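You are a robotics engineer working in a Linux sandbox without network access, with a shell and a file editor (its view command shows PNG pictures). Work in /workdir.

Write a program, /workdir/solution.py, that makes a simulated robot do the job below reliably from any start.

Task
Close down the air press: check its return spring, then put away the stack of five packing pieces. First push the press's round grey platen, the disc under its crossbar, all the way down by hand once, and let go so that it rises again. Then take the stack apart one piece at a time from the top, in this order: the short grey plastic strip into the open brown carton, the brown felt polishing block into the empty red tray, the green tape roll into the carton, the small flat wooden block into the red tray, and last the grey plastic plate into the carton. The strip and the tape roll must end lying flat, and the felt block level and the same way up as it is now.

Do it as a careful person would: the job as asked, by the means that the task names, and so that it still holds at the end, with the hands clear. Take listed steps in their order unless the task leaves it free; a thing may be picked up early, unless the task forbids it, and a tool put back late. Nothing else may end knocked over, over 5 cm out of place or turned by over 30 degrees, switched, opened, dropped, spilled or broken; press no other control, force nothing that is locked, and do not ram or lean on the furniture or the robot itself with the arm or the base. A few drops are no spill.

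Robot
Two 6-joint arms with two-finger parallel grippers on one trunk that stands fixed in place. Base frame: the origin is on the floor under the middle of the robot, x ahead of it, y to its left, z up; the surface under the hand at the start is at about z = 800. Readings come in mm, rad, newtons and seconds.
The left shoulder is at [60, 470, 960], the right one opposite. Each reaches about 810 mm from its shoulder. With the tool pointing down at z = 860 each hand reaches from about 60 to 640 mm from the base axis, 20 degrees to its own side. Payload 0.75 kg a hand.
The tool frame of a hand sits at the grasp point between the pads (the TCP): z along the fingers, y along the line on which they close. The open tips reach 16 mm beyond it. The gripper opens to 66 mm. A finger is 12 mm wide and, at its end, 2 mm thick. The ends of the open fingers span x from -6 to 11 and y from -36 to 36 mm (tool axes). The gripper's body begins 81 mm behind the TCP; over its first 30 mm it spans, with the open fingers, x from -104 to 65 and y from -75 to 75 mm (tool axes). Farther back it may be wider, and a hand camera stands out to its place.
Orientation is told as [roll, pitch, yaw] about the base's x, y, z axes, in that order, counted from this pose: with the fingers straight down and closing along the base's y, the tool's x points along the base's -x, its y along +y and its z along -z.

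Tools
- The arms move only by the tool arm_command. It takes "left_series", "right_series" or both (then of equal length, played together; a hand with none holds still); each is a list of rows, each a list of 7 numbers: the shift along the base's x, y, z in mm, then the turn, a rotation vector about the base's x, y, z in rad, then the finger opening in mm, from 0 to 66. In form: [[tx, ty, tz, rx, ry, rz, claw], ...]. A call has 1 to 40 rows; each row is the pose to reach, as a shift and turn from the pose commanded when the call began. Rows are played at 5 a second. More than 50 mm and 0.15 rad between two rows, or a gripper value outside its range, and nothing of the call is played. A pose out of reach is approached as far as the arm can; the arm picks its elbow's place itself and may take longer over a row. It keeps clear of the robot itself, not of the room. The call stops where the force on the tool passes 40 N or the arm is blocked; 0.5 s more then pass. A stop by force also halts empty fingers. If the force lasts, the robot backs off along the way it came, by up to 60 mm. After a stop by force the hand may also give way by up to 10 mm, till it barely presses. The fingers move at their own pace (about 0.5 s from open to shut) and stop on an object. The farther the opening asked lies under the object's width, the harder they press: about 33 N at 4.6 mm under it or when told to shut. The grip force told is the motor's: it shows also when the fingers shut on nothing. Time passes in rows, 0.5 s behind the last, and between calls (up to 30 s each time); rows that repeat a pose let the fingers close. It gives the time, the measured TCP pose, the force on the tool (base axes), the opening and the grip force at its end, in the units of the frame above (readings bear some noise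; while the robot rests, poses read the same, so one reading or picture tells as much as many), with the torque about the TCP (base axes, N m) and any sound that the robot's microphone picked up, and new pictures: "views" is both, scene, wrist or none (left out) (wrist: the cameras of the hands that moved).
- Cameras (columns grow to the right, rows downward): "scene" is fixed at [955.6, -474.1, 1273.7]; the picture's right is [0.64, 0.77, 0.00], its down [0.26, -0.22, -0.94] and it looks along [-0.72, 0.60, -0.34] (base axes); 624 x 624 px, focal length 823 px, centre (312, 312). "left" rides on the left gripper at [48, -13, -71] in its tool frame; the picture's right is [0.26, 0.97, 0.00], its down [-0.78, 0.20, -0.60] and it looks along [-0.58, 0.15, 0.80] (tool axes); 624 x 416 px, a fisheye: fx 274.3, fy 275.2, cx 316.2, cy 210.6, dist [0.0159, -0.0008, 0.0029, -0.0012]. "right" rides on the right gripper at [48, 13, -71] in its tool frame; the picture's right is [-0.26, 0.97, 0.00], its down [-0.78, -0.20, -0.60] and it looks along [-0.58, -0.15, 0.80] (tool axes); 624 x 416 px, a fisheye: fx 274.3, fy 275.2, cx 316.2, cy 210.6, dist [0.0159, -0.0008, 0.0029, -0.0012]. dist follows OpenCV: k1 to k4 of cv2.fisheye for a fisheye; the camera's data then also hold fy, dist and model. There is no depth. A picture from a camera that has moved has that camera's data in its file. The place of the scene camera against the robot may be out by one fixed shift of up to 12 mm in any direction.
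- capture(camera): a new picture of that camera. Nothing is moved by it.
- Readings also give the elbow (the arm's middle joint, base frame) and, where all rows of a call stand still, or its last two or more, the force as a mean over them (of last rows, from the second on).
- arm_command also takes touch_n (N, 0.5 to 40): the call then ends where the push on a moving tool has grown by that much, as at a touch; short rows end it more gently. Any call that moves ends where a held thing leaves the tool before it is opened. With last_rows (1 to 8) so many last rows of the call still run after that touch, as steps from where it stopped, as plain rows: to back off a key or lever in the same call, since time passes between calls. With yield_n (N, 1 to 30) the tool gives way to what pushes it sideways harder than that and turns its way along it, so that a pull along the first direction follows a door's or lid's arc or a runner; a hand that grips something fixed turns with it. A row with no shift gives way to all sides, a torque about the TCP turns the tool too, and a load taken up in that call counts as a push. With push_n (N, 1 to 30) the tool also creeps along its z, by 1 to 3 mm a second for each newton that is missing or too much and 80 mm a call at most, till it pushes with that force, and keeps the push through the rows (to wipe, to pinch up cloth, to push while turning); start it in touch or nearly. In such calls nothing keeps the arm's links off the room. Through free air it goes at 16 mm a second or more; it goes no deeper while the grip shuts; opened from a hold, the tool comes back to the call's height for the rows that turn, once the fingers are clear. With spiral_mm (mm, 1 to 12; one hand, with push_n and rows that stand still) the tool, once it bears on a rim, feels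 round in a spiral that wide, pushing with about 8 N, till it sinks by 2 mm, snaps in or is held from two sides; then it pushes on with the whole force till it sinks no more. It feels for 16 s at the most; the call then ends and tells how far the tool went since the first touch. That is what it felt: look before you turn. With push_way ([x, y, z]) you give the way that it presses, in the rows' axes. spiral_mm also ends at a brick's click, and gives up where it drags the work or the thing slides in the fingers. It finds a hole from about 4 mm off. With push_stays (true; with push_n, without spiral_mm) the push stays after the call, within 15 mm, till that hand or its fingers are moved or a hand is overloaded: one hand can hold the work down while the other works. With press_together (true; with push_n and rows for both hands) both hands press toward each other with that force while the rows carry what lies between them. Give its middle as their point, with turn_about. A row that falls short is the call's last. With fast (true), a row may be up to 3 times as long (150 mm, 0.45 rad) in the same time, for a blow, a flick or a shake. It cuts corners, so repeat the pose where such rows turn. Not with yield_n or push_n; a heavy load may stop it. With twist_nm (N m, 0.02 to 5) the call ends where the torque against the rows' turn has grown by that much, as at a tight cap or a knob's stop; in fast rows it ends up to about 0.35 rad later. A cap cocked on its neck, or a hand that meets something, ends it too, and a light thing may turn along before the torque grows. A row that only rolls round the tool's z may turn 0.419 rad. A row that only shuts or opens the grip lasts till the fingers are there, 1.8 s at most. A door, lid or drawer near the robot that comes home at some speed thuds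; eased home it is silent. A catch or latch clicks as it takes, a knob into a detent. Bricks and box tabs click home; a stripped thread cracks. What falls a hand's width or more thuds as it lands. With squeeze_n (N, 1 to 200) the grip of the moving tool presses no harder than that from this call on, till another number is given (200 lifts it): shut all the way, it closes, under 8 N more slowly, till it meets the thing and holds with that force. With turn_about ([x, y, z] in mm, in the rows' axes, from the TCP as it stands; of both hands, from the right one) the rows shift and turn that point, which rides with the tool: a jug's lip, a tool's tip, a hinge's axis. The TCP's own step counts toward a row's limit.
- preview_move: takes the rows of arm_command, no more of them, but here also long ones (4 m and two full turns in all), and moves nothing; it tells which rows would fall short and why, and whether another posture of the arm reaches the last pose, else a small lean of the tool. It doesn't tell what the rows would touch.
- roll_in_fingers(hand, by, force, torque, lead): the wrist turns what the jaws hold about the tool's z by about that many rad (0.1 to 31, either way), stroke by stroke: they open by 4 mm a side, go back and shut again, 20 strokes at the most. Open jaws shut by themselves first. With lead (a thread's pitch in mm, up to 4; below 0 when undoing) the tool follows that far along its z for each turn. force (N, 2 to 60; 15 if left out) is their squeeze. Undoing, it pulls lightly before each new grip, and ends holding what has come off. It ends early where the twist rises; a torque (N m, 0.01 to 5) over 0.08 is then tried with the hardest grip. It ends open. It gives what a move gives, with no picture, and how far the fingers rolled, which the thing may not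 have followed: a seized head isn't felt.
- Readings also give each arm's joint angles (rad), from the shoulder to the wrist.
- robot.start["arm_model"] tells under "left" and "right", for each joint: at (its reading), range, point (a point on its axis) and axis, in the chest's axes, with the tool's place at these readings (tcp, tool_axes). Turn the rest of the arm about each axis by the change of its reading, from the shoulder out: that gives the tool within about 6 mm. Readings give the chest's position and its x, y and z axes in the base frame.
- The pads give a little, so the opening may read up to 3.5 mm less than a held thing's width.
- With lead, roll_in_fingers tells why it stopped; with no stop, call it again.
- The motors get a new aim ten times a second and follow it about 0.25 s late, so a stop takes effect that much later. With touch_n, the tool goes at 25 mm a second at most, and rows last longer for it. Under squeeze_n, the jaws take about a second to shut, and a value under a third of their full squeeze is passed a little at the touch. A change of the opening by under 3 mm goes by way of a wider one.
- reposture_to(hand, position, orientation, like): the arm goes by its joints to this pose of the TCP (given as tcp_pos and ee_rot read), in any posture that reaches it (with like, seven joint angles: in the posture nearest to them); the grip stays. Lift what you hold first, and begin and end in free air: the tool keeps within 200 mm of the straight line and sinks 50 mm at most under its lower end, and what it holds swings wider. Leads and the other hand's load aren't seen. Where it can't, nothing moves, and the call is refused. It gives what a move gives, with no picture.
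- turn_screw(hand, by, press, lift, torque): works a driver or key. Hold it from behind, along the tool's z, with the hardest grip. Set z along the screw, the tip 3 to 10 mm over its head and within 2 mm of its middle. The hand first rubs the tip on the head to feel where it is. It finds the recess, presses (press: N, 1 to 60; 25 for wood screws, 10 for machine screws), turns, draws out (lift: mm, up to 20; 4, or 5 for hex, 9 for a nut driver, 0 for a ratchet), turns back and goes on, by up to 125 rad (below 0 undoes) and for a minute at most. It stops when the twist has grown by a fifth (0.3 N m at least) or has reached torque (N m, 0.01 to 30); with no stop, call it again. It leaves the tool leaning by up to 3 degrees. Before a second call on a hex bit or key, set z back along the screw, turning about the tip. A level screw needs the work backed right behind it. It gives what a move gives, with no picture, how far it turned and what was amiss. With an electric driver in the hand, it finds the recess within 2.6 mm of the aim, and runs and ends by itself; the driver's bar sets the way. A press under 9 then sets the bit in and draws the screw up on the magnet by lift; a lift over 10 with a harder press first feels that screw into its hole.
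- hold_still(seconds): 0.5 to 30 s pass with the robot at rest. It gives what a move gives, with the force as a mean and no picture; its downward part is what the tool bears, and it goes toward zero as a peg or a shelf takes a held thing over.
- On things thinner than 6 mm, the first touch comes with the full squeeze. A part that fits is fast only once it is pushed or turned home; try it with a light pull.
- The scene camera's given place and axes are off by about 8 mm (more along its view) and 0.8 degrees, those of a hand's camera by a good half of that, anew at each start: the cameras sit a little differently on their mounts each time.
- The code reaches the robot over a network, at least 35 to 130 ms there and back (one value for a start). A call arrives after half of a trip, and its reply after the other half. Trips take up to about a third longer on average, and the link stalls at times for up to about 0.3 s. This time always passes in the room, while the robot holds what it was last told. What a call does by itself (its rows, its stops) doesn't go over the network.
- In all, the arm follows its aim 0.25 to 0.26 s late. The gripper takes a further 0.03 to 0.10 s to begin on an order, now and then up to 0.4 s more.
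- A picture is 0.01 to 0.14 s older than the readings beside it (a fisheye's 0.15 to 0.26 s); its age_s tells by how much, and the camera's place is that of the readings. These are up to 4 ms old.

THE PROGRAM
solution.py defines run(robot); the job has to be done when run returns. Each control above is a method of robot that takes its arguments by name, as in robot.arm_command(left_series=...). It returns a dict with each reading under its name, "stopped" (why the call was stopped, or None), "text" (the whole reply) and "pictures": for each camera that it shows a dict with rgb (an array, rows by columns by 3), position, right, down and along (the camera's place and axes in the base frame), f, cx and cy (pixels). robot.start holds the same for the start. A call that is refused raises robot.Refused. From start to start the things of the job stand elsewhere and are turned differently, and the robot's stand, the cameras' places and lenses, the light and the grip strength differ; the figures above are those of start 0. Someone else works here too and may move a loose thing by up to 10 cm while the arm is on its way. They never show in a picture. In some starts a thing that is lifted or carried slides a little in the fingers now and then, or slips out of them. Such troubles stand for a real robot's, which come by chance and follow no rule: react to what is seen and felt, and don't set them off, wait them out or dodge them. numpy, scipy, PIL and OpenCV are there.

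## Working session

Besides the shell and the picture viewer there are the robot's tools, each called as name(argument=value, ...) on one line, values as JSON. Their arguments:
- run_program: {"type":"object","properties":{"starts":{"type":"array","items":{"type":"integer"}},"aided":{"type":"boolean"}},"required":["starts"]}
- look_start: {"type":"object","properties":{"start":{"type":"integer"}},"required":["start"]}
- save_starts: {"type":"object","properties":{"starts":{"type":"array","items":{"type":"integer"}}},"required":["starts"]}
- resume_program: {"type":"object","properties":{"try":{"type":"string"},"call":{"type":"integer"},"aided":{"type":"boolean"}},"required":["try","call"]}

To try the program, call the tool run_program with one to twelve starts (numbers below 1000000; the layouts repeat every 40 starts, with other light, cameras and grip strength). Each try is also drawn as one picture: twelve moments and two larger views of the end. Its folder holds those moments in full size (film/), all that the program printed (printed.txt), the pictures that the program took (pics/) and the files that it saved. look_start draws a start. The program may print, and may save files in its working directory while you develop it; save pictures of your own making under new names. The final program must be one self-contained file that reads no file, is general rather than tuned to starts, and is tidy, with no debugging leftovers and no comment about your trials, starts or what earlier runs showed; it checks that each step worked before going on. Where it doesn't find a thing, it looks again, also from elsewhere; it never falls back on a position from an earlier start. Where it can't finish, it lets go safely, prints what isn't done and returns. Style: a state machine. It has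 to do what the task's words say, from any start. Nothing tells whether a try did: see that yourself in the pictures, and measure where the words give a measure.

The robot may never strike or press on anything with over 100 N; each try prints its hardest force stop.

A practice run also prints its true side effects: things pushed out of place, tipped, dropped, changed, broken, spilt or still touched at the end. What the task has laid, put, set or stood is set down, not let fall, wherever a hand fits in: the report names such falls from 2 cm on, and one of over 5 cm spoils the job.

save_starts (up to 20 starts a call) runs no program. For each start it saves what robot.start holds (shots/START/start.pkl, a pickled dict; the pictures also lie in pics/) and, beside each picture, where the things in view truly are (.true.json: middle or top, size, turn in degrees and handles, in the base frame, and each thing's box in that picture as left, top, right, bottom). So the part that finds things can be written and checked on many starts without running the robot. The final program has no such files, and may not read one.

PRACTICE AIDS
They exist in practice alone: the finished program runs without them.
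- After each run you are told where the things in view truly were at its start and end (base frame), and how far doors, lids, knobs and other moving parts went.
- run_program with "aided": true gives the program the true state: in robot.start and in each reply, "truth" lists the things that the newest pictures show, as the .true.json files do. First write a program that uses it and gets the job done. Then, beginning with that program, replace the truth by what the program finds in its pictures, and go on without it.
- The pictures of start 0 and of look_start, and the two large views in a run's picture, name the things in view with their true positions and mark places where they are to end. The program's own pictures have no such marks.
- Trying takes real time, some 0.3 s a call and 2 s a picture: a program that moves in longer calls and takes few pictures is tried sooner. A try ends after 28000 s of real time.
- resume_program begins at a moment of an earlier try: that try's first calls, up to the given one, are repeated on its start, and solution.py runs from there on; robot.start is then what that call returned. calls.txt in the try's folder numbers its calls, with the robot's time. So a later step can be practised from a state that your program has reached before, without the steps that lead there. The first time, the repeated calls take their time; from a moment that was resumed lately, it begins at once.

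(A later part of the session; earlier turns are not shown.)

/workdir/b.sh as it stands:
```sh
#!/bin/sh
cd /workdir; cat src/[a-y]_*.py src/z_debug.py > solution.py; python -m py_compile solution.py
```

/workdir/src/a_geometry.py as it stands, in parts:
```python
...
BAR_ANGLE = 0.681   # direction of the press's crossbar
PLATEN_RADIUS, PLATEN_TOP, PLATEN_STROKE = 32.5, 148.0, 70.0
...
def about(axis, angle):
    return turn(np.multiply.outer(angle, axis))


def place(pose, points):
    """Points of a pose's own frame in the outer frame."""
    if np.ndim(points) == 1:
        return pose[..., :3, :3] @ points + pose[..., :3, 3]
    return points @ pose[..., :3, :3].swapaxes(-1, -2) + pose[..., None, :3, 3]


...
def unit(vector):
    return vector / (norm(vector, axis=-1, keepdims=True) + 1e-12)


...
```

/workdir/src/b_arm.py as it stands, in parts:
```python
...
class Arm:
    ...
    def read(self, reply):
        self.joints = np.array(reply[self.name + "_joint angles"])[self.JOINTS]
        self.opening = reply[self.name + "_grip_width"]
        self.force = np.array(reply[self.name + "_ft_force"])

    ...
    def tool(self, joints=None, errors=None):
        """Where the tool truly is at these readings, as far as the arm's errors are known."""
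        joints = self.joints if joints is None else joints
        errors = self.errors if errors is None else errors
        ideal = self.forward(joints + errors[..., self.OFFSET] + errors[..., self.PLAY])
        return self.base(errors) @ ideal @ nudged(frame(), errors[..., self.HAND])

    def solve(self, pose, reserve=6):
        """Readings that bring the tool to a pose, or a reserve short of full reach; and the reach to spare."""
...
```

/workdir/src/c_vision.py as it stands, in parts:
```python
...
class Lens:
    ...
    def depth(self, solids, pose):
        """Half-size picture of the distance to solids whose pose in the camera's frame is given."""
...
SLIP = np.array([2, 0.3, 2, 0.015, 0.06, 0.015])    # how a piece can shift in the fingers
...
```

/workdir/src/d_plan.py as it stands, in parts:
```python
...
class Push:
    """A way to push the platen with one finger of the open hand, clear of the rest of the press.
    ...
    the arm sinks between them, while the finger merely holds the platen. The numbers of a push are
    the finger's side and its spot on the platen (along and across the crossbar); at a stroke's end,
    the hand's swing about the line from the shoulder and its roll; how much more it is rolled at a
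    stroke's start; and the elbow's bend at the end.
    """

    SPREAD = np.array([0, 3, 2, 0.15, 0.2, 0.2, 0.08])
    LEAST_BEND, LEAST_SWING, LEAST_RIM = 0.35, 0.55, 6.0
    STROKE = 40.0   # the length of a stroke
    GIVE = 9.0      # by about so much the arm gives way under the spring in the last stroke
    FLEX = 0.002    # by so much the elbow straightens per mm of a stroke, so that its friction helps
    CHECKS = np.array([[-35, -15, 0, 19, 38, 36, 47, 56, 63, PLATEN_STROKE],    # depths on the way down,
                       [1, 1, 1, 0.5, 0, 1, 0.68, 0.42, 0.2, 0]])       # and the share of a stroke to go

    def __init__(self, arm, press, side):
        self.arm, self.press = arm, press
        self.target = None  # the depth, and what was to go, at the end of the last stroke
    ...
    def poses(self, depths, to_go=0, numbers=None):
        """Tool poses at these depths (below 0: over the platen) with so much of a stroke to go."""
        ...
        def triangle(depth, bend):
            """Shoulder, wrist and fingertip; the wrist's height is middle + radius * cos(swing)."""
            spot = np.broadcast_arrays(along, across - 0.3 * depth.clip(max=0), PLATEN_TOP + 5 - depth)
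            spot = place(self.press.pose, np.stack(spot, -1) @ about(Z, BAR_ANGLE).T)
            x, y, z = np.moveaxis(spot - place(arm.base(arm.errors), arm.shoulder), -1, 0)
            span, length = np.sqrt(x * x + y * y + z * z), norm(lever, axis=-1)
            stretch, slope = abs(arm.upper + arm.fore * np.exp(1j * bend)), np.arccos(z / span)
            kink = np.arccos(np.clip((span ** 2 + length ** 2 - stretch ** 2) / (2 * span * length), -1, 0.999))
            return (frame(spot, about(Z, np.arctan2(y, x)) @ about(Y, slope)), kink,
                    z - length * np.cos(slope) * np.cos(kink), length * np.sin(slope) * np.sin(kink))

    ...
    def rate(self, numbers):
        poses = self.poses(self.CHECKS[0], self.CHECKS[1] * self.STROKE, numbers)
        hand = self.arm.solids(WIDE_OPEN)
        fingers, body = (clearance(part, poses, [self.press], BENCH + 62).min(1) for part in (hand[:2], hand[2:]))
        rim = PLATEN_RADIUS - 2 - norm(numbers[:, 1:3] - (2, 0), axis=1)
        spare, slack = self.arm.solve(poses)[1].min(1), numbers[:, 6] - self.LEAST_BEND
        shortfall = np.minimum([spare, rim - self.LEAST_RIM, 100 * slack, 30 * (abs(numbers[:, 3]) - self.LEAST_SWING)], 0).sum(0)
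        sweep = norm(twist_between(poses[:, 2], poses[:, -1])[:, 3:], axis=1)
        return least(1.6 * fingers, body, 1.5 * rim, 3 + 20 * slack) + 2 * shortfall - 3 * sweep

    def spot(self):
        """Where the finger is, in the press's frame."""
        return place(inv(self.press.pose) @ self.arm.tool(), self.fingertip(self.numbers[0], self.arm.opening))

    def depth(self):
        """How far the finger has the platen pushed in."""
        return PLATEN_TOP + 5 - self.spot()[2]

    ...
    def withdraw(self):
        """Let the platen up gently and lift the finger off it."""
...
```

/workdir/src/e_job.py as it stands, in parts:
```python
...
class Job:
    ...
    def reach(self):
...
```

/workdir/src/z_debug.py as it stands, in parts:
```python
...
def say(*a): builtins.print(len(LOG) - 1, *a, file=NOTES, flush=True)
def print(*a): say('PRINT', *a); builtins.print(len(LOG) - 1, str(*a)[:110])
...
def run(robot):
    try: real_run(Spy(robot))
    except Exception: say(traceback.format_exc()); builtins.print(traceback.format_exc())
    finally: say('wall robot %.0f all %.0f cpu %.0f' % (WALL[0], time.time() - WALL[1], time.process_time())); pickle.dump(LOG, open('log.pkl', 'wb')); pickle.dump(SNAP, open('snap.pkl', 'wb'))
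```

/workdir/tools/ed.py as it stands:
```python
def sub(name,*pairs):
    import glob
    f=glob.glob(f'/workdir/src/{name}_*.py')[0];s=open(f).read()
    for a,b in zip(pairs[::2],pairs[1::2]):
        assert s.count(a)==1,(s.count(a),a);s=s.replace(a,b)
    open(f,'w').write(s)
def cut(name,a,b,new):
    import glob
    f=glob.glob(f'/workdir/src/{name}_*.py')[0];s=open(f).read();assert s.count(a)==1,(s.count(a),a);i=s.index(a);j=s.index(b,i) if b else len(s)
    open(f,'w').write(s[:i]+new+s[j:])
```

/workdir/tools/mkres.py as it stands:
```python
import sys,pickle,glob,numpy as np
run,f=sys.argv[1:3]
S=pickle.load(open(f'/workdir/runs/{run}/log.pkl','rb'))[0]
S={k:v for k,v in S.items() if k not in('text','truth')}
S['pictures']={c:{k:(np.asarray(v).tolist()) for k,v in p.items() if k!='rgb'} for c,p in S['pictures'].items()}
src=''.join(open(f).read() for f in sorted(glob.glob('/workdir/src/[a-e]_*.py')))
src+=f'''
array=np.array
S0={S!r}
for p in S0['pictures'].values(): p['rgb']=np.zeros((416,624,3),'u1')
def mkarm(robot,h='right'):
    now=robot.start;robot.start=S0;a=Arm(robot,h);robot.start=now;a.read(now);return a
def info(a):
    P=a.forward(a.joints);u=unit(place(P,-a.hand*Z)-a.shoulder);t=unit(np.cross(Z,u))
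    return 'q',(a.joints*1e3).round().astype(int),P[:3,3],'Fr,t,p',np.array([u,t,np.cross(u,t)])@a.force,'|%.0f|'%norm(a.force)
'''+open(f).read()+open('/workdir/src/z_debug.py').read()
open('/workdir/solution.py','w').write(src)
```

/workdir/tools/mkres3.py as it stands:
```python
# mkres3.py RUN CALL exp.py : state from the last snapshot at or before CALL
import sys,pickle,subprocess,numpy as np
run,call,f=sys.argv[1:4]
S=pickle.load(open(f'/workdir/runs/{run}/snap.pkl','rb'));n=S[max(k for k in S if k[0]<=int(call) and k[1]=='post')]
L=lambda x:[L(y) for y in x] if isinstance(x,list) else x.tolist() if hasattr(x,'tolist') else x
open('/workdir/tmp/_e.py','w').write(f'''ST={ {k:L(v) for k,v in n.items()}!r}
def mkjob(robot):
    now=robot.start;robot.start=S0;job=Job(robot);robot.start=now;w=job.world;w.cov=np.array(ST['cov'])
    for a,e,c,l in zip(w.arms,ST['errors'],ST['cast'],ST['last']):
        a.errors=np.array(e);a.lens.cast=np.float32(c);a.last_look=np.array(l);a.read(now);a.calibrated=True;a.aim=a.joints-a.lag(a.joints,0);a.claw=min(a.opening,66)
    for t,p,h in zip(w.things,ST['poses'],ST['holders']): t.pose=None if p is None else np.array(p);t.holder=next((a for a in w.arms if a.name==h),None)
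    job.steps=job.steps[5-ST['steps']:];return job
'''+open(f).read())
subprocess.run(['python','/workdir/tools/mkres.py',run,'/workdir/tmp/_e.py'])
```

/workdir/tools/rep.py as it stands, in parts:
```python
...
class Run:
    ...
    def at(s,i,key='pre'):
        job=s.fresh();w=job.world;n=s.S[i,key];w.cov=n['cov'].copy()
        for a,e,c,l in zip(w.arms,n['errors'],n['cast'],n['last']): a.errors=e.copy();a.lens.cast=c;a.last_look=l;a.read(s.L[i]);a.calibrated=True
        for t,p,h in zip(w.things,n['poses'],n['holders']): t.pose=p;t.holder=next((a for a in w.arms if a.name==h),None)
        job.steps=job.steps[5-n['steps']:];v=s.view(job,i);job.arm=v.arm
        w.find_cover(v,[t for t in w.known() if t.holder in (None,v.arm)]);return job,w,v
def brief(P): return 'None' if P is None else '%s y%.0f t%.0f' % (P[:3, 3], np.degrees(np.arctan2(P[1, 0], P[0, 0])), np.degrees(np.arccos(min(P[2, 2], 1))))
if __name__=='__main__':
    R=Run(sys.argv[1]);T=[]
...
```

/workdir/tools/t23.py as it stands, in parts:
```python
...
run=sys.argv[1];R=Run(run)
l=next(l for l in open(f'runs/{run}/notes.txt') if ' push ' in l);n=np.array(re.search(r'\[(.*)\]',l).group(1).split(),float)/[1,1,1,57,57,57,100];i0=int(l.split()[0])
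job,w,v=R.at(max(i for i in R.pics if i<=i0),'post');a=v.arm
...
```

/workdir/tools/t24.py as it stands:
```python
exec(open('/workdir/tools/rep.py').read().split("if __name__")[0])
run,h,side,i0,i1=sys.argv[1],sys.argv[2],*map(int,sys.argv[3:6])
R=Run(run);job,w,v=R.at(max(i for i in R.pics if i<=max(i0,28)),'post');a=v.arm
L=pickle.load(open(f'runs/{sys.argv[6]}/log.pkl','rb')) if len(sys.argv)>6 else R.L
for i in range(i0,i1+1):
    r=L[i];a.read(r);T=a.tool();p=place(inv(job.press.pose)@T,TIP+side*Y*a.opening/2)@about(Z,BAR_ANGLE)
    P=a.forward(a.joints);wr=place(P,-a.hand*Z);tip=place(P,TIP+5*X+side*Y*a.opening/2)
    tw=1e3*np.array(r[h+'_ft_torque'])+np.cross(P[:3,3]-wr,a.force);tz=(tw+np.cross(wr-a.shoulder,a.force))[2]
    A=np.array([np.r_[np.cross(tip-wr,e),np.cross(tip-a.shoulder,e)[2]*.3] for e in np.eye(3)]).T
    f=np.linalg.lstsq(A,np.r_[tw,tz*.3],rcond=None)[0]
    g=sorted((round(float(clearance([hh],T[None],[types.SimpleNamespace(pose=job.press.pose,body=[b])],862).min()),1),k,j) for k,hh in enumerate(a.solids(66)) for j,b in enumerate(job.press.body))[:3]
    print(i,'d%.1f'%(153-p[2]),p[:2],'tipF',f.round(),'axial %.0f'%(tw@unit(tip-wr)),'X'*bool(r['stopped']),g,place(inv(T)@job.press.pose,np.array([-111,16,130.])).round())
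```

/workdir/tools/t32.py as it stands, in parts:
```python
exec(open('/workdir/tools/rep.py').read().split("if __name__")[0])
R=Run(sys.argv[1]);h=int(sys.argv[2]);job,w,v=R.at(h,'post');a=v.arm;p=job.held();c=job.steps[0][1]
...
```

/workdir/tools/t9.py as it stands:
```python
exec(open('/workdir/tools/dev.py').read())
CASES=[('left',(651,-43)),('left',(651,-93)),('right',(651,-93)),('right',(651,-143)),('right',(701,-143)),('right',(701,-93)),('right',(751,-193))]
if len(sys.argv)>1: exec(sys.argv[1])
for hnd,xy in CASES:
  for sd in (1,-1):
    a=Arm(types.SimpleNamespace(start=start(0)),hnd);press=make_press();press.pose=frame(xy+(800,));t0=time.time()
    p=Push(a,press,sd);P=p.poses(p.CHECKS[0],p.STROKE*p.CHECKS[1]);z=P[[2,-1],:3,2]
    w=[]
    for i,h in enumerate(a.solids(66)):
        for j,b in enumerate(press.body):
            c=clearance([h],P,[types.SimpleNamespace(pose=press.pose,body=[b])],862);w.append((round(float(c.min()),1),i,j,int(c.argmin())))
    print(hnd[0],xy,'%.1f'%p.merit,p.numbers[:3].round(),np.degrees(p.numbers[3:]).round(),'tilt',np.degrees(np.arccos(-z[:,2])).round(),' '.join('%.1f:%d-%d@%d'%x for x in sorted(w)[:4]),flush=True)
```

```bash
cd /workdir && python tools/t24.py 041_start28 right -1 29 53 | cut -c1-130; for s in 43 52; do grep ' push ' runs/041_start$s/notes.txt; done; python tools/t24.py 041_start43 right -1 30 36| cut -c1-130;  python tools/t24.py 041_start52 right -1 33 38| cut -c1-130; python tools/t24.py 041_start14 right -1 31 34| cut -c1-130
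```

```text
29 d-2.1 [-9.  23.5] tipF [-4. -1. 13.] axial -17  [(11.2, 0, 0), (12.0, 0, 4), (22.2, 4, 1)] [ 55. -30. -61.]
30 d36.6 [-13.3  26.1] tipF [-8. -4. 34.] axial -396  [(-0.2, 0, 0), (5.3, 2, 0), (5.4, 4, 0)] [ 46. -18. -57.]
31 d34.7 [-10.2  26.3] tipF [ 1.  7. 18.] axial -3  [(-0.2, 4, 5), (3.5, 2, 7), (3.8, 2, 6)] [ 23. -28. -69.]
32 d58.2 [-9.3 27.3] tipF [-2. -4. -1.] axial -4 X [(0.2, 0, 0), (2.0, 4, 0), (3.8, 4, 1)] [ 31. -16. -72.]
33 d42.6 [-9.6 21.6] tipF [ 7.  6. 18.] axial 51  [(-0.5, 4, 5), (2.9, 4, 6), (3.3, 2, 6)] [ 24. -21. -73.]
34 d65.9 [-11.2  27.1] tipF [-21. -13.  46.] axial -535  [(-1.6, 4, 7), (-0.8, 4, 6), (-0.4, 4, 5)] [ 25. -14. -75.]
35 d66.4 [-10.7  39.1] tipF [ 8.  6. -1.] axial 59 X [(-0.5, 4, 7), (0.6, 4, 6), (1.2, 2, 6)] [ 26. -20. -70.]
36 d44.8 [-12.1  13.4] tipF [ -9. -10.   0.] axial -45 X [(-0.2, 4, 5), (1.7, 4, 6), (1.7, 4, 7)] [ 25. -15. -76.]
37 d41.2 [-12.4  11.3] tipF [-0.  0. -2.] axial -134 X [(-0.1, 4, 5), (1.6, 4, 6), (1.6, 4, 7)] [ 25. -14. -77.]
38 d38.9 [-13.1  10.8] tipF [ 8. -3. 11.] axial 313  [(0.2, 4, 5), (2.2, 4, 6), (2.2, 4, 7)] [ 26. -15. -76.]
39 d66.9 [-13.   29.1] tipF [ 6.  5. -1.] axial 98 X [(-1.9, 4, 7), (-1.7, 4, 6), (-0.6, 2, 7)] [ 25. -15. -73.]
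40 d62.9 [-12.3  23.6] tipF [-0. -2. -2.] axial -80 X [(-2.2, 4, 7), (-2.1, 4, 6), (-1.5, 4, 5)] [ 24. -13. -75.]
41 d45.5 [-13.1  10.7] tipF [ 6. -1. 11.] axial 167  [(0.2, 4, 5), (1.1, 4, 6), (1.1, 4, 7)] [ 26. -13. -77.]
42 d67.0 [-12.7  28.3] tipF [-11.  -4.  31.] axial -647  [(-2.3, 4, 7), (-1.8, 4, 6), (-0.4, 2, 7)] [ 25. -14. -74.]
43 d70.6 [-12.4  35.5] tipF [ 1.  1. -1.] axial 2 X [(-2.8, 4, 7), (-2.5, 4, 6), (-1.3, 2, 7)] [ 24. -16. -72.]
44 d37.3 [-12.    9.9] tipF [10.  5.  3.] axial -95  [(-0.4, 4, 5), (1.7, 4, 6), (1.7, 4, 7)] [ 25. -15. -78.]
45 d33.2 [-8.7 22.8] tipF [-13. -13.   1.] axial 70 X [(2.3, 4, 5), (4.0, 2, 7), (4.3, 2, 6)] [ 27. -29. -71.]
46 d30.1 [-11.   25.7] tipF [-12. -13.   1.] axial 43 X [(4.5, 0, 6), (4.5, 0, 7), (4.9, 4, 5)] [ 29. -30. -67.]
47 d29.7 [-10.1  26.7] tipF [-11. -10.   1.] axial 56 X [(4.6, 0, 6), (4.6, 0, 7), (5.3, 4, 5)] [ 29. -31. -67.]
48 d30.4 [-10.9  25.7] tipF [-11. -11.   1.] axial 14 X [(4.4, 4, 5), (4.8, 0, 6), (4.8, 0, 7)] [ 29. -30. -67.]
49 d30.3 [-10.3  26.4] tipF [-10. -10.   1.] axial 59 X [(4.8, 0, 6), (4.8, 0, 7), (4.9, 4, 5)] [ 29. -31. -67.]
50 d28.9 [-11.4  25.8] tipF [-12. -11.   1.] axial 58 X [(3.9, 0, 6), (3.9, 0, 7), (5.6, 4, 5)] [ 30. -30. -66.]
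51 d28.9 [-10.8  26.7] tipF [-8. -8. -0.] axial 171 X [(3.9, 0, 6), (3.9, 0, 7), (5.7, 0, 5)] [ 30. -31. -66.]
52 d-28.5 [-61.2  65.4] tipF [15. 17. -4.] axial -130  [(30.0, 0, 0), (30.0, 0, 1), (30.0, 0, 2)] [ 60. -39.  13.]
53 d18.9 [-204.7  185.1] tipF [1. 0. 7.] axial 33  [(30.0, 0, 0), (30.0, 0, 1), (30.0, 0, 2)] [   4. -181.   18.]
28 push right -2.0 [ -1.    0.   24.2 -31.4  24.5  22.8  35.5]
28 push right -3.6 [ -1.    1.8  24.2 -31.4  26.7  18.   35.1]
30 d41.4 [-5.  27.2] tipF [-5. -3. 22.] axial -763  [(6.2, 0, 0), (6.6, 4, 0), (7.9, 6, 5)] [ 42.  -2. -61.]
31 d40.6 [-3.5 27.2] tipF [-3.  4. 26.] axial 284  [(0.6, 4, 5), (5.2, 4, 6), (8.3, 2, 5)] [ 26. -23. -74.]
32 d53.9 [-1.7 28. ] tipF [ 9.  9. 10.] axial 414 X [(4.9, 4, 5), (7.9, 6, 5), (8.7, 4, 6)] [ 30. -11. -75.]
33 d47.6 [-1.  28.7] tipF [ 7.  7. 21.] axial 134  [(-0.9, 4, 5), (3.5, 4, 6), (7.7, 9, 5)] [ 24. -23. -77.]
34 d68.3 [-1.9 29. ] tipF [-0.  0. 32.] axial -638  [(0.1, 4, 5), (3.6, 4, 6), (3.8, 9, 5)] [ 25.  -7. -80.]
35 d63.5 [-2.  31.4] tipF [10.  7.  4.] axial 301 X [(4.8, 4, 5), (5.3, 0, 0), (5.4, 4, 0)] [ 30.  -7. -75.]
36 d41.6 [-2.1 30.6] tipF [ 3.  6. 11.] axial 140  [(-1.6, 4, 5), (3.6, 4, 6), (4.8, 2, 5)] [ 23. -27. -74.]
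33 d19.6 [ 0.7 26.2] tipF [ 5.  7. 18.] axial 167  [(9.1, 6, 5), (10.9, 6, 6), (13.8, 9, 5)] [ 39. -16. -71.]
34 d56.9 [-2.5 25.8] tipF [-13.  -8.  35.] axial -1042  [(3.1, 0, 0), (3.6, 4, 0), (5.5, 4, 1)] [ 31.  -4. -74.]
35 d46.5 [-0.4 23.3] tipF [ 2.  0. 18.] axial 74  [(-0.7, 4, 5), (3.8, 4, 6), (5.1, 9, 5)] [ 25. -18. -79.]
36 d66.8 [-2.4 27.5] tipF [-21. -14.  38.] axial -1006  [(-0.2, 4, 5), (3.2, 4, 0), (3.5, 4, 6)] [ 25.  -6. -80.]
37 d70.4 [-3.  33.8] tipF [-34. -18.  60.] axial -775  [(-0.3, 4, 5), (1.8, 4, 0), (2.7, 4, 1)] [ 25.  -7. -78.]
38 d39.0 [-0.6 20.9] tipF [ 6.  4. 13.] axial 176  [(-0.3, 4, 5), (4.5, 4, 6), (5.2, 9, 5)] [ 25. -19. -79.]
31 d32.5 [-11.5  24.5] tipF [-0. -2. 23.] axial -420  [(10.9, 0, 0), (11.8, 6, 6), (12.2, 6, 5)] [ 51.   1. -49.]
32 d32.6 [-11.3  25.5] tipF [-1.  4. 21.] axial 368  [(10.8, 6, 5), (11.8, 4, 5), (12.6, 6, 6)] [ 37. -21. -63.]
33 d68.6 [-12.3  25.2] tipF [-1. -2. 25.] axial -517  [(4.9, 4, 5), (7.5, 4, 6), (8.5, 0, 0)] [ 30.  -7. -74.]
34 d68.5 [-12.8  24.9] tipF [ 2.  2. 32.] axial -238  [(3.8, 0, 0), (5.1, 4, 0), (6.8, 4, 5)] [ 32.  -4. -72.]
```

```bash
cd /workdir && grep ' R ' runs/040_start9/notes.txt | cut -c1-150; for r in 035_start9:33 035_start10:32 035_start11:33 035_start13:32 035_start8:32; do python tools/t24.py ${r%:*} right $(grep ' push ' runs/${r%:*}/notes.txt | sed 's/.*\[ *//; s/\..*//') ${r#*:} ${r#*:} | cut -c1-130; done;  for r in 041_start42:32 041_start59:42 041_start48:37 041_start15:36 041_start15:37; do python tools/t24.py ${r%:*} right -1 ${r#*:} ${r#*:} | cut -c1-130; done
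```

```text
6 R tip 0 0 [ 0.6 -0.   7.6] [-0.2  0.2 30.5]
11 R tip 14 0 [ 16.7  -2.9 -12.5] [10.5  4.8 10.8]
14 R tip 20 -15 [ 18.2 -18.4 -23.5] [3.4 3.  6.9]
20 R 1.15 -18 -80 [ 23.4 -16.6 -82.7] short 20.8 [-2.5 -2.2 14.8] [(2.1, 4, 5), (7.8, 5, 5), (8.7, 4, 6)]
23 R 1.15 -18 -88 [ 27.9 -19.5 -85.9] short 27.9 [-21.6 -16.4  28. ] [(5.8, 4, 5), (8.5, 5, 5), (10.6, 2, 5)]
26 R 1.15 -18 -96 [ 36.1 -19.2 -94.6] short 36.3 [-19.7 -12.4  30.7] [(13.1, 5, 5), (13.2, 6, 5), (14.1, 4, 5)]
29 R 1.15 -18 -104 [   4.5  -22.3 -112.4] short -1.7 [ 7.5  7.6 10.6] [(-6.0, 5, 5), (-4.6, 5, 6), (0.2, 4, 5)]
34 R 0.85 -18 -84 [ 25.1 -16.9 -84.2] short 23.6 [-6.  -6.3 24.7] [(2.3, 4, 5), (8.4, 5, 5), (9.3, 4, 6)]
37 R 0.85 -18 -90 [ 28.8 -20.5 -86.5] short 28.4 [-7.1 -4.3  0.3] [(5.9, 4, 5), (9.2, 5, 5), (10.0, 2, 5)]
40 R 0.85 -18 -96 [ 34.8 -16.9 -91.6] short 36.0 [ 5.4  2.1 26.4] [(11.0, 5, 5), (11.5, 6, 5), (12.0, 4, 5)]
45 R 1.3 -18 -80 [ 22.7 -16.3 -81.9] short 20.5 [-4.1 -1.8 17.1] [(2.0, 4, 5), (8.3, 5, 5), (8.6, 4, 6)]
48 R 1.3 -18 -88 [ 29.2 -19.4 -86. ] short 28.4 [-11.2  -9.1   2.6] [(7.8, 4, 5), (9.2, 5, 5), (11.0, 2, 5)]
51 R 1.3 -18 -96 [ 35.5 -16.5 -95. ] short 36.2 [-5.  -4.5 24.1] [(11.4, 6, 5), (12.4, 6, 6), (13.2, 5, 5)]
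54 R 1.3 -18 -104 [  14.7  -21.2 -107.3] short 11.7 [-4.5 -0.5 16.3] [(-5.5, 5, 5), (-0.4, 5, 6), (0.8, 4, 5)]
33 d71.6 [ 4.5 19.5] tipF [-1. -2. 31.] axial -448  [(0.1, 9, 5), (3.3, 9, 6), (8.8, 0, 0)] [ 34. -20. -92.]
32 d70.5 [ 0.4 23.5] tipF [-1.  1. 34.] axial -560  [(-1.5, 1, 0), (-1.5, 1, 1), (-1.5, 1, 2)] [ 35. -24. -87.]
33 d66.1 [ 4.5 25.3] tipF [-3. -5. 26.] axial -472  [(0.6, 9, 5), (5.3, 9, 6), (7.1, 0, 0)] [ 33. -15. -86.]
32 d69.2 [ 2.1 25.2] tipF [-5. -1. 36.] axial -338  [(-0.9, 9, 5), (4.5, 9, 6), (5.9, 4, 5)] [ 31. -18. -87.]
32 d69.6 [ 2.6 26.9] tipF [-1. -0. 30.] axial -464  [(-0.6, 9, 5), (4.9, 9, 6), (5.2, 4, 5)] [ 30. -18. -86.]
32 d71.1 [-13.1  24.4] tipF [-1.  1. 37.] axial -550  [(3.0, 4, 5), (5.7, 4, 6), (7.4, 0, 0)] [ 28. -10. -76.]
42 d71.3 [-8.8 27.7] tipF [ 1.  4. 34.] axial -459  [(-0.4, 4, 5), (3.0, 4, 6), (4.1, 9, 5)] [ 25. -20. -80.]
37 d69.8 [-10.9  24. ] tipF [ 5.  3. 30.] axial -329  [(5.9, 4, 5), (6.9, 6, 6), (7.6, 0, 0)] [ 31.  -7. -76.]
36 d68.2 [-8.2 23. ] tipF [ 1. -2. 29.] axial -604  [(4.8, 6, 5), (5.4, 6, 6), (5.5, 0, 0)] [ 32.  -3. -76.]
37 d68.7 [-8.7 23.2] tipF [-10. -11.  26.] axial -768  [(2.0, 4, 0), (2.1, 0, 0), (3.8, 6, 5)] [ 34.  -1. -74.]
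```

```bash
cd /workdir && cat > tools/t33.py <<'E'
exec(open('/workdir/tools/rep.py').read().split("if __name__")[0])
import re
for x in sys.argv[1:]:
    run,*calls=x.split(':');R=Run(run);job,w,v=R.at(max(i for i in R.pics if i<=int(calls[0])),'post');a=v.arm
    l=[l for l in open(f'runs/{run}/notes.txt') if ' push ' in l][0];p=Push.__new__(Push);p.arm,p.press=a,job.press
    p.numbers=np.array(l[l.index('[')+1:l.index(']')].split(),float)/[1,1,1,57,57,57,100]
    for i in calls:
        a.read(R.L[int(i)]);d=p.depth();P=p.poses([d],0)[0];q=a.solve(P)[0];u=unit(a.reach(a.joints))
        print(run[9:],i,'d%.1f'%d,'dq',(1e3*(a.joints-q)).round(),'wrist dz %.1f'%(a.reach(a.joints)-a.reach(q))[2],'F%.0f,%.0f,%.0f'%(u@a.force,unit(Z-u[2]*u)@a.force,unit(np.cross(Z,u))@a.force),'pipe plan',place(inv(P)@job.press.pose,np.array([-111,16,130.])).round(),place(inv(a.tool())@job.press.pose,np.array([-111,16,130.])).round())
E
python tools/t33.py 041_start14:31:33:34 041_start15:36:37 041_start42:30:32 041_start59:39:42 041_start48:30:32:37 041_start43:30:34 041_start52:34:36:37
```

```text
14 31 d32.5 dq [  3.   1. -11.  16.  27. -15.] wrist dz 2.8 F-1,23,-2 pipe plan [ 52.   2. -53.] [ 51.   1. -49.]
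14 33 d68.6 dq [  4.  -7.   5.  11.  19. -11.] wrist dz 2.4 F-4,25,-2 pipe plan [ 31.  -6. -77.] [ 30.  -7. -74.]
14 34 d68.5 dq [-11.  -8. -11.  86.  33. -55.] wrist dz 8.2 F8,29,0 pipe plan [ 31.  -6. -77.] [ 32.  -4. -72.]
15 36 d68.2 dq [ -4.  -7.   8.  26.  -8. -28.] wrist dz 1.7 F4,26,-3 pipe plan [ 32.  -4. -77.] [ 32.  -3. -76.]
15 37 d68.7 dq [-18.  -6. -16. 100.  10. -66.] wrist dz 8.2 F-17,29,-2 pipe plan [ 32.  -4. -77.] [ 34.  -1. -74.]
42 30 d39.2 dq [  3.  -1.  -8.  15.  27. -14.] wrist dz 3.0 F-12,22,-1 pipe plan [ 48.  -3. -58.] [ 47.  -4. -54.]
42 32 d71.1 dq [  6.  -4.   2.   5.  21. -17.] wrist dz 1.9 F5,29,0 pipe plan [ 29.  -9. -80.] [ 28. -10. -76.]
59 39 d62.6 dq [ -0. -15.  19.  22.   3.  -0.] wrist dz 3.0 F-14,26,-2 pipe plan [ 32. -16. -78.] [ 31. -18. -75.]
59 42 d71.3 dq [  5. -13.  19.  13.   6. -20.] wrist dz 2.2 F10,30,2 pipe plan [ 26. -17. -83.] [ 25. -20. -80.]
48 30 d27.6 dq [  1.  15. -38.  24.  34. -29.] wrist dz 2.8 F-23,26,-2 pipe plan [ 54.   5. -48.] [ 55.   4. -46.]
48 32 d62.9 dq [  3.  -8.   7.  17.  13. -25.] wrist dz 2.4 F-3,26,-1 pipe plan [ 35.  -4. -73.] [ 33.  -5. -69.]
48 37 d69.8 dq [ 0. -9. 12. 18. -8.  1.] wrist dz 1.8 F8,28,-2 pipe plan [ 31.  -5. -78.] [ 31.  -7. -76.]
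43 30 d41.4 dq [  3. -17.  20.  16.  21. -21.] wrist dz 4.0 F-9,22,0 pipe plan [ 44.  -1. -67.] [ 42.  -2. -61.]
43 34 d68.3 dq [  5.  -9.  10.  15.   9. -13.] wrist dz 2.3 F2,28,-0 pipe plan [ 26.  -4. -83.] [ 25.  -7. -80.]
52 34 d56.9 dq [  5. -10.  11.  -1.  25. -18.] wrist dz 2.6 F-8,26,1 pipe plan [ 33.  -3. -78.] [ 31.  -4. -74.]
52 36 d66.8 dq [  6.  -5.  -2.  11.  34. -17.] wrist dz 3.8 F-18,27,1 pipe plan [ 26.  -4. -84.] [ 25.  -6. -80.]
52 37 d70.4 dq [ -4. -14. -10. 119.  48. -76.] wrist dz 11.1 F-18,34,6 pipe plan [ 23.  -4. -86.] [ 25.  -7. -78.]
```

```bash
cd /workdir && for s in 15 43 52 59 48; do sed -n '/ push /,/PLATEN/p' runs/041_start$s/notes.txt | sed 's/STOP stopped in row/X/; s/(right hand): F at//; s/SOUND heard://; s/ at /@/' | tail -n +2 | tr -s ' \n' ' ;'; echo; done; cat > tmp/exp15.py <<'E'
def run(robot):
    job=mkjob(robot);a=job.arms[0];p=max((Push(a,job.press,s) for s in (-1,1)),key=lambda p:p.merit);say('R',p.merit,p.numbers*[1,1,1,57,57,57,100])
    def do(f,*x,**k):
        try: f(*x,**k);return True
        except Blocked: return False
    def short(ok):
        u=unit(a.reach(a.joints));t=unit(np.cross(Z,u));o=p.spot()@about(Z,BAR_ANGLE)
        return ('' if ok else 'TRIP%s/%d '%((LOG[-1]['stopped'] or '')[15:17].strip(),len(LOG[-1]['args']['right_series'])))+'d%.1f@%.0f F%.0f,%.0f'%(p.depth(),o[1],u@a.force,np.cross(u,t)@a.force)+'T'*('thud' in LOG[-1]['text'])
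    def begin():
        for i in range(4):
            if do(a.move,p.poses([-9],40)[0],8,within=2.5): break
        say('R 0',short(do(p.stroke)))
    begin()
    for rep in range(5):
      for name,d0,E,l0,st in (('A',39,79,23,6),('B',39,79,25,6),('C',39,79,25,3),('D',55,79,25,4)):
        out=[]
        if p.depth()>77 or norm(p.spot()[:2])>36: say('R SLIP');p.withdraw();begin()
        for i in range(4):
            ok=do(p.glide,d0,E-d0);out.append(short(ok) if ok else 'X')
            if ok: break
        d=np.linspace(d0,E,int((E-d0)/st)+2)[1:];ok=do(p.bear,d,E-d,l0+.09*d);out.append(short(ok))
        for k in (1,2):
            if ok: ok=do(p.bear,[E],[0],[l0+7.+3*k]);out.append(short(ok))
        say('R',name,' | '.join(out))
    p.withdraw()
E
./b.sh; python tools/mkres3.py 041_start15 28 tmp/exp15.py; grep -n ' push ' runs/041_start15/notes.txt
```

```text
29 d-0.8@-9,23 F-19,15;30 d38.9@-11,24 F-7,21;31 d38.6@-11,25 F9,23;32 X 4 40 N 8;33 d34.6@-9,24 F19,23;34 X 6 40 N 7;35 d39.4@-8,24 F3,21;36 thud;36 d68.2@-8,23 F4,26;37 d68.7@-9,23 F-17,29;38 d46.3@-10,24 F4,12;39 d12.8@-8,24 F5,1;40 d-43.1@-5,33 F-7,-7;41 PLATEN down False;
29 d-0.3@0,27 F-9,12;30 d41.4@-5,27 F-9,22;31 d40.6@-4,27 F8,26;32 X 7 42 N 7;33 d47.6@-1,29 F12,21;34 d68.3@-2,29 F2,28;35 X 2 40 N 2;35 thud;36 d41.6@-2,31 F8,11;37 d-41.1@5,35 F-1,-7;38 PLATEN down False;
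29 d-0.3@1,25 F-23,17;30 X 8 40 N 8;31 d27.9@-1,26 F7,20;32 X 3 40 N 8;33 d19.6@1,26 F14,17;34 d56.9@-3,26 F-8,26;35 d46.5@-0,23 F4,26;36 d66.8@-2,27 F-18,27;37 thud;37 d70.4@-3,34 F-18,34;38 d39.0@-1,21 F7,15;39 d-48.4@6,36 F-4,-7;40 PLATEN down False;
29 d1.2@-7,26 F9,14;30 d33.7@-11,26 F-19,25;31 d34.6@-10,27 F6,21;32 X 3 40 N 8;33 d27.6@-9,25 F19,19;34 d56.6@-9,25 F-20,30;35 X 2 40 N 6;36 X 4 40 N 6;37 X 4 40 N 7;38 d26.9@-7,26 F19,18;39 d62.6@-9,26 F-14,26;40 X 2 40 N 2;41 d48.9@-8,27 F13,20;42 thud;42 d71.3@-9,28 F10,30;43 d46.3@-9,21 F4,14;44 d15.1@-8,21 F8,-1;45 d-41.4@-5,31 F7,-9;46 PLATEN down False;
29 d1.0@-11,24 F13,15;30 d27.6@-11,23 F-23,26;31 d27.1@-12,25 F18,17;32 d62.9@-13,24 F-3,26;33 X 2 40 N 2;34 d52.0@-12,24 F23,19;35 X 5 40 N 6;36 d43.8@-10,24 F19,21;37 thud;37 d69.8@-11,24 F8,28;38 d47.7@-12,22 F-19,13;39 d14.6@-12,21 F6,2;40 d-44.8@-5,31 F22,-8;41 PLATEN down False;
26:28 push right 3.4 [ -1.   -8.6  22.  -34.5  21.   18.1  49.9]
```

resume_program(try="041_start15", call=28)

```text
start 15: the program ran to its end; ended at 127 s after 0 calls; force stops 0; side effects: none; picture: runs/042_start15/film.png
truly, at the start (base frame, mm): press platen middle [651.0, -93.0, 946.0], slid to -0.0 (shut 0.0, open 70.0); short grey plastic strip middle [360.0, -80.0, 882.0], turned -90.0 degrees; coaster carton middle [386.0, 65.0, 822.0], turned 135.0 degrees; felt polishing block middle [360.0, -80.0, 858.0], turned -90.0 degrees; red parts tray middle [329.0, -277.0, 816.0], turned 178.0 degrees; insulating tape middle [360.0, -80.0, 832.0], turned -90.0 degrees; wooden packing piece middle [360.0, -80.0, 819.0], turned -90.0 degrees; grey plastic plate middle [360.0, -80.0, 807.0], turned -90.0 degrees; clamp pad middle [527.0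, -184.0, 830.0], slid to -0.0 (shut 0.0, open 30.0); pine blank middle [572.0, 197.0, 834.0], turned -88.0 degrees; pine blank middle [571.0, 197.0, 822.0], turned -88.0 degrees; pine blank middle [572.0, 197.0, 810.0], turned -90.0 degrees; black suction head middle [653.0, -345.0, 885.0], turned -90.0 degrees; blue parts box middle [570.0, 255.0, 822.0], turned -90.0 degrees; fittings drawer middle [356.0, -7.0, 675.0], slid to 0.0 (shut 0.0, open 340.0)
truly, at the end (base frame, mm): press platen middle [651.0, -93.0, 946.0], slid to -0.0 (shut 0.0, open 70.0); short grey plastic strip middle [360.0, -80.0, 882.0], turned -90.0 degrees; coaster carton middle [386.0, 65.0, 822.0], turned 135.0 degrees; felt polishing block middle [360.0, -80.0, 858.0], turned -90.0 degrees; red parts tray middle [329.0, -277.0, 816.0], turned 178.0 degrees; insulating tape middle [360.0, -80.0, 832.0], turned -90.0 degrees; wooden packing piece middle [360.0, -80.0, 819.0], turned -90.0 degrees; grey plastic plate middle [360.0, -80.0, 807.0], turned -90.0 degrees; grooved pine coaster middle [669.0, -215.0, 864.0], turned -90.0 degrees; clamp pad middle [527.0, -184.0, 830.0], slid to -0.0 (shut 0.0, open 30.0); pine blank middle [572.0, 197.0, 834.0], turned -88.0 degrees; pine blank middle [571.0, 197.0, 822.0], turned -88.0 degrees; pine blank middle [572.0, 197.0, 810.0], turned -90.0 degrees; blue glue dauber middle [690.0, 195.0, 826.0], turned -80.0 degrees; transfer pusher middle [681.0, -319.0, 873.0], slid to -0.0 (shut 0.0, open 122.0); black suction head middle [653.0, -345.0, 885.0], turned -90.0 degrees
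truly, parts that move: press platen slides from 0 (shut) to 70 (open) mm: -0 at the start, -0 to -0 on the way, -0 at the end; clamp pad slides from 0 (shut) to 30 (open) mm: -0 at the start, -0 to -0 on the way, -0 at the end; fittings drawer slides from 0 (shut) to 340 (open) mm: 0 at the start, 0 to 0 on the way, 0 at the end; transfer pusher slides from 0 (shut) to 122 (open) mm: -0 at the start, -0 to -0 on the way, -0 at the end; mill door turns from 0 (shut) to 110 (open) degrees: 0 at the start, 0 to 0 on the way, 0 at the end
Traceback (most recent call last):
  File "solution.py", line 1648, in run
    try: real_run(Spy(robot))
         ~~~~~~~~^^^^^^^^^^^^
  File "solution.py", line 1570, in run
    job=mkjob(robot);a=job.arms[0];p=max((Push(a,job.press,s) for s in (-1,1)),key=lambda p:p.merit);say('R',p.merit,p.numbers*[1,1,1,57,57,57,100])
  File "solution.py", line 1564, in mkjob
    now=robot.start;robot.start=S0;job=Job(robot);robot.start=now;w=job.world;w.cov=np.array(ST['cov'])
                                       ~~~^^^^^^^
  File "solution.py", line 1622, in g
    r = f(s, *a, **k); after(s, r, *a); return r
  File "solution.py", line 1270, in __init__
    tray = make_container("red tray", 150, 130, 32, "red")
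  File "solution.py", line 242, in make_container
    walls = [slab(WALL, width, -half, half) + side * X * (length - WALL) / 2 for side in (-1, 1)]
             ~~~~^^^^^^^^^^^^^^^^^^^^^^^^^^
  File "solution.py", line 141, in slab
    return cuboid((-length / 2, length / 2), (-width / 2, width / 2), heights)
                   ^^^^^^^
TypeError: bad operand type for unary -: 'list'
```

```bash
cd /workdir && sed -i 's/WALL/CLOCK/g' src/z_debug.py && ./b.sh && python tools/mkres3.py 041_start15 28 tmp/exp15.py
```

```text
(no output)
```

resume_program(try="041_start15", call=28)

```text
start 15: the program ran to its end; ended at 254 s after 71 calls; force stops 15, the hardest at 43 N; side effects: none; picture: runs/043_start15/film.png
truly, at the start (base frame, mm): press platen middle [651.0, -93.0, 946.0], slid to -0.0 (shut 0.0, open 70.0); short grey plastic strip middle [360.0, -80.0, 882.0], turned -90.0 degrees; coaster carton middle [386.0, 65.0, 822.0], turned 135.0 degrees; felt polishing block middle [360.0, -80.0, 858.0], turned -90.0 degrees; red parts tray middle [329.0, -277.0, 816.0], turned 178.0 degrees; insulating tape middle [360.0, -80.0, 832.0], turned -90.0 degrees; wooden packing piece middle [360.0, -80.0, 819.0], turned -90.0 degrees; grey plastic plate middle [360.0, -80.0, 807.0], turned -90.0 degrees; clamp pad middle [527.0, -184.0, 830.0], slid to -0.0 (shut 0.0, open 30.0); pine blank middle [572.0, 197.0, 834.0], turned -88.0 degrees; pine blank middle [571.0, 197.0, 822.0], turned -88.0 degrees; pine blank middle [572.0, 197.0, 810.0], turned -90.0 degrees; black suction head middle [653.0, -345.0, 885.0], turned -90.0 degrees; blue parts box middle [570.0, 255.0, 822.0], turned -90.0 degrees; fittings drawer middle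 [356.0, -7.0, 675.0], slid to 0.0 (shut 0.0, open 340.0)
truly, at the end (base frame, mm): press platen middle [651.0, -93.0, 946.0], slid to -0.0 (shut 0.0, open 70.0); short grey plastic strip middle [360.0, -80.0, 882.0], turned -90.0 degrees; coaster carton middle [386.0, 65.0, 822.0], turned 135.0 degrees; felt polishing block middle [360.0, -80.0, 858.0], turned -90.0 degrees; red parts tray middle [329.0, -277.0, 816.0], turned 178.0 degrees; insulating tape middle [360.0, -80.0, 832.0], turned -90.0 degrees; wooden packing piece middle [360.0, -80.0, 819.0], turned -90.0 degrees; grey plastic plate middle [360.0, -80.0, 807.0], turned -90.0 degrees; grooved pine coaster middle [669.0, -215.0, 864.0], turned -90.0 degrees; clamp pad middle [527.0, -184.0, 830.0], slid to -0.0 (shut 0.0, open 30.0); pine blank middle [572.0, 197.0, 834.0], turned -88.0 degrees; pine blank middle [571.0, 197.0, 822.0], turned -88.0 degrees; blue glue dauber middle [690.0, 195.0, 826.0], turned -80.0 degrees; transfer pusher middle [681.0, -319.0, 873.0], slid to -0.0 (shut 0.0, open 122.0); black suction head middle [653.0, -345.0, 885.0], turned -90.0 degrees; black vacuum lever middle [813.0, 215.0, 883.0], turned to -25.0 degrees (shut -25.0, open 25.0)
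truly, parts that move: press platen slides from 0 (shut) to 70 (open) mm: -0 at the start, -0 to 70 on the way, -0 at the end; clamp pad slides from 0 (shut) to 30 (open) mm: -0 at the start, -0 to -0 on the way, -0 at the end; fittings drawer slides from 0 (shut) to 340 (open) mm: 0 at the start, 0 to 0 on the way, 0 at the end; transfer pusher slides from 0 (shut) to 122 (open) mm: -0 at the start, -0 to -0 on the way, -0 at the end; black vacuum lever turns from -25 (shut) to 25 (open) degrees: -25 at the start, -25 to -25 on the way, -25 at the end
```

```bash
cd /workdir && grep ' R ' runs/043_start15/notes.txt | cut -c1-150
```

```text
0 R 3.3801666636982546 [ -1.   -8.5  21.7 -34.6  21.8  15.3  51.5]
5 R 0 d39.5@23 F22,20
9 R A d39.3@23 F3,23 | d70.4@23 F16,28T | d70.1@23 F-21,30 | TRIP2/2 d62.8@22 F20,7
12 R B d50.0@24 F25,15 | d71.1@22 F-1,31 | TRIP2/2 d62.9@23 F15,8
15 R C d49.3@23 F9,15 | d70.6@22 F1,30 | TRIP2/2 d63.7@23 F11,10
18 R D d55.2@23 F22,18 | d71.2@22 F-3,29 | TRIP2/2 d62.7@22 F17,7
22 R A d49.8@24 F10,15 | d71.3@23 F-2,28 | d69.6@23 F4,30 | d69.9@23 F8,32
24 R B d50.3@21 F23,15 | TRIP3/8 d43.9@20 F4,7
28 R C d37.6@21 F23,16 | d71.5@21 F18,31 | d70.4@21 F-23,31 | d69.7@21 F-12,35
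30 R D d61.0@20 F14,20 | TRIP3/8 d55.3@20 F4,5
34 R A d46.5@21 F-1,15 | d71.4@20 F-2,27 | d69.8@21 F-22,29 | TRIP2/2 d63.9@20 F19,5
38 R B d48.6@22 F7,15 | d71.3@21 F1,31 | d70.3@21 F-23,31 | TRIP1/2 d63.8@21 F20,5
42 R C d48.1@21 F22,15 | d71.7@20 F9,31 | d70.6@20 F-6,32 | d70.1@21 F8,34
44 R D d61.5@19 F18,17 | TRIP3/8 d53.8@19 F3,5
48 R A d46.2@20 F22,14 | d69.9@19 F7,26 | d69.8@20 F-9,29 | d70.1@19 F19,32
50 R B d49.5@17 F29,16 | TRIP3/8 d40.7@18 F8,6
53 R C d36.1@17 F29,17 | d70.2@18 F-10,30 | TRIP2/2 d64.8@18 F12,6
57 R D d55.8@18 F24,18 | d71.7@18 F0,27 | d69.9@18 F10,31 | TRIP2/2 d61.3@19 F18,6
60 R A d48.2@18 F19,16 | d70.4@18 F-9,25 | TRIP2/2 d64.9@18 F19,6
63 R B d48.2@19 F19,14 | d71.2@19 F1,29 | TRIP2/2 d64.4@19 F18,8
67 R C d47.3@19 F12,15 | d70.7@19 F1,29 | d70.4@18 F15,30 | d70.8@18 F-15,33
69 R D d62.5@18 F11,19 | TRIP3/8 d54.0@18 F1,5
```

```bash
cd /workdir && cat > tmp/e.py <<'E'
from ed import *
sub('d','rim = PLATEN_RADIUS - 2 - norm(numbers[:, 1:3] - (2, 0), axis=1)','rim = PLATEN_RADIUS - norm(numbers[:, 1:3] - (2, 0), axis=1)',
'1.5 * rim','1.2 * rim','PLATEN_TOP + 5 - depth','self.TOUCH - depth','PLATEN_TOP + 5 - self.spot()','self.TOUCH - self.spot()',
'''    STROKE = 40.0 ''','''    TOUCH = PLATEN_TOP + 3.5    # height of the fingertip's middle when it meets the platen
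    STROKE = 40.0 ''')
E
PYTHONPATH=tools python tmp/e.py
for o in "Push.LEAST_RIM=4;Push.LEAST_SWING=.4" "Push.LEAST_RIM=2;Push.LEAST_SWING=.3" "Push.LEAST_RIM=4;Push.LEAST_SWING=.3;Push.LEAST_BEND=.3" ; do echo $o; python tools/t9.py "CASES=[CASES[i] for i in (2,4,5,6)];$o" | grep '\[ *-1\.'; done
```

```text
Push.LEAST_RIM=4;Push.LEAST_SWING=.4
r (651, -93) 3.5 [-1. -8. 25.] [-33.  20.  14.  30.] tilt [62. 41.] 5.7:4-5@8 5.9:9-5@9 6.1:6-6@9 6.3:6-5@9
r (701, -143) 2.9 [-1. -9. 24.] [-30.  18.  12.  27.] tilt [62. 42.] 5.2:0-0@9 5.5:4-5@9 5.5:9-5@9 6.0:4-0@9
r (701, -93) -2.9 [-1.  3. 28.] [-27.  20.  21.  20.] tilt [68. 49.] -1.5:4-5@8 -1.2:4-0@9 -0.8:9-5@9 1.6:0-0@9
r (751, -193) 1.0 [-1. -6. 26.] [-24.  15.  22.  21.] tilt [64. 44.] 3.9:9-5@9 4.0:4-5@9 4.3:0-0@9 4.6:4-0@9
Push.LEAST_RIM=2;Push.LEAST_SWING=.3
r (651, -93) 3.4 [ -1. -10.  24.] [-34.  25.  13.  29.] tilt [62. 41.] 5.8:0-0@9 5.9:9-5@9 6.0:4-5@7 6.7:6-6@9
r (701, -143) 3.0 [-1. -8. 25.] [-29.  17.  11.  28.] tilt [62. 42.] 5.2:0-0@9 5.6:4-5@9 5.6:9-5@9 5.7:4-0@9
r (701, -93) -2.5 [-1.  3. 31.] [-26.  20.  24.  20.] tilt [68. 48.] -0.7:4-0@9 -0.7:4-5@8 0.6:9-5@9 1.8:4-1@9
r (751, -193) 1.0 [-1. -5. 27.] [-25.  16.  19.  22.] tilt [65. 45.] 3.6:4-5@9 3.7:9-5@9 4.5:0-0@9 4.7:4-0@9
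Push.LEAST_RIM=4;Push.LEAST_SWING=.3;Push.LEAST_BEND=.3
r (651, -93) 3.6 [ -1. -10.  24.] [-34.  25.   7.  28.] tilt [61. 41.] 5.8:0-0@9 6.2:4-5@7 6.3:9-5@9 7.1:6-6@9
r (701, -143) 3.3 [ -1. -10.  23.] [-31.  18.  15.  25.] tilt [62. 41.] 5.7:9-5@9 5.8:0-0@9 5.8:4-5@9 5.8:6-6@9
r (701, -93) -2.3 [-1.  1. 29.] [-28.  24.   8.  17.] tilt [66. 48.] -0.4:4-5@8 0.1:4-0@9 0.1:9-5@9 1.6:0-0@9
r (751, -193) 1.4 [-1. -5. 27.] [-24.  15.  25.  21.] tilt [65. 44.] 4.1:0-0@9 4.1:9-5@9 4.2:4-5@9 4.3:4-0@9
```

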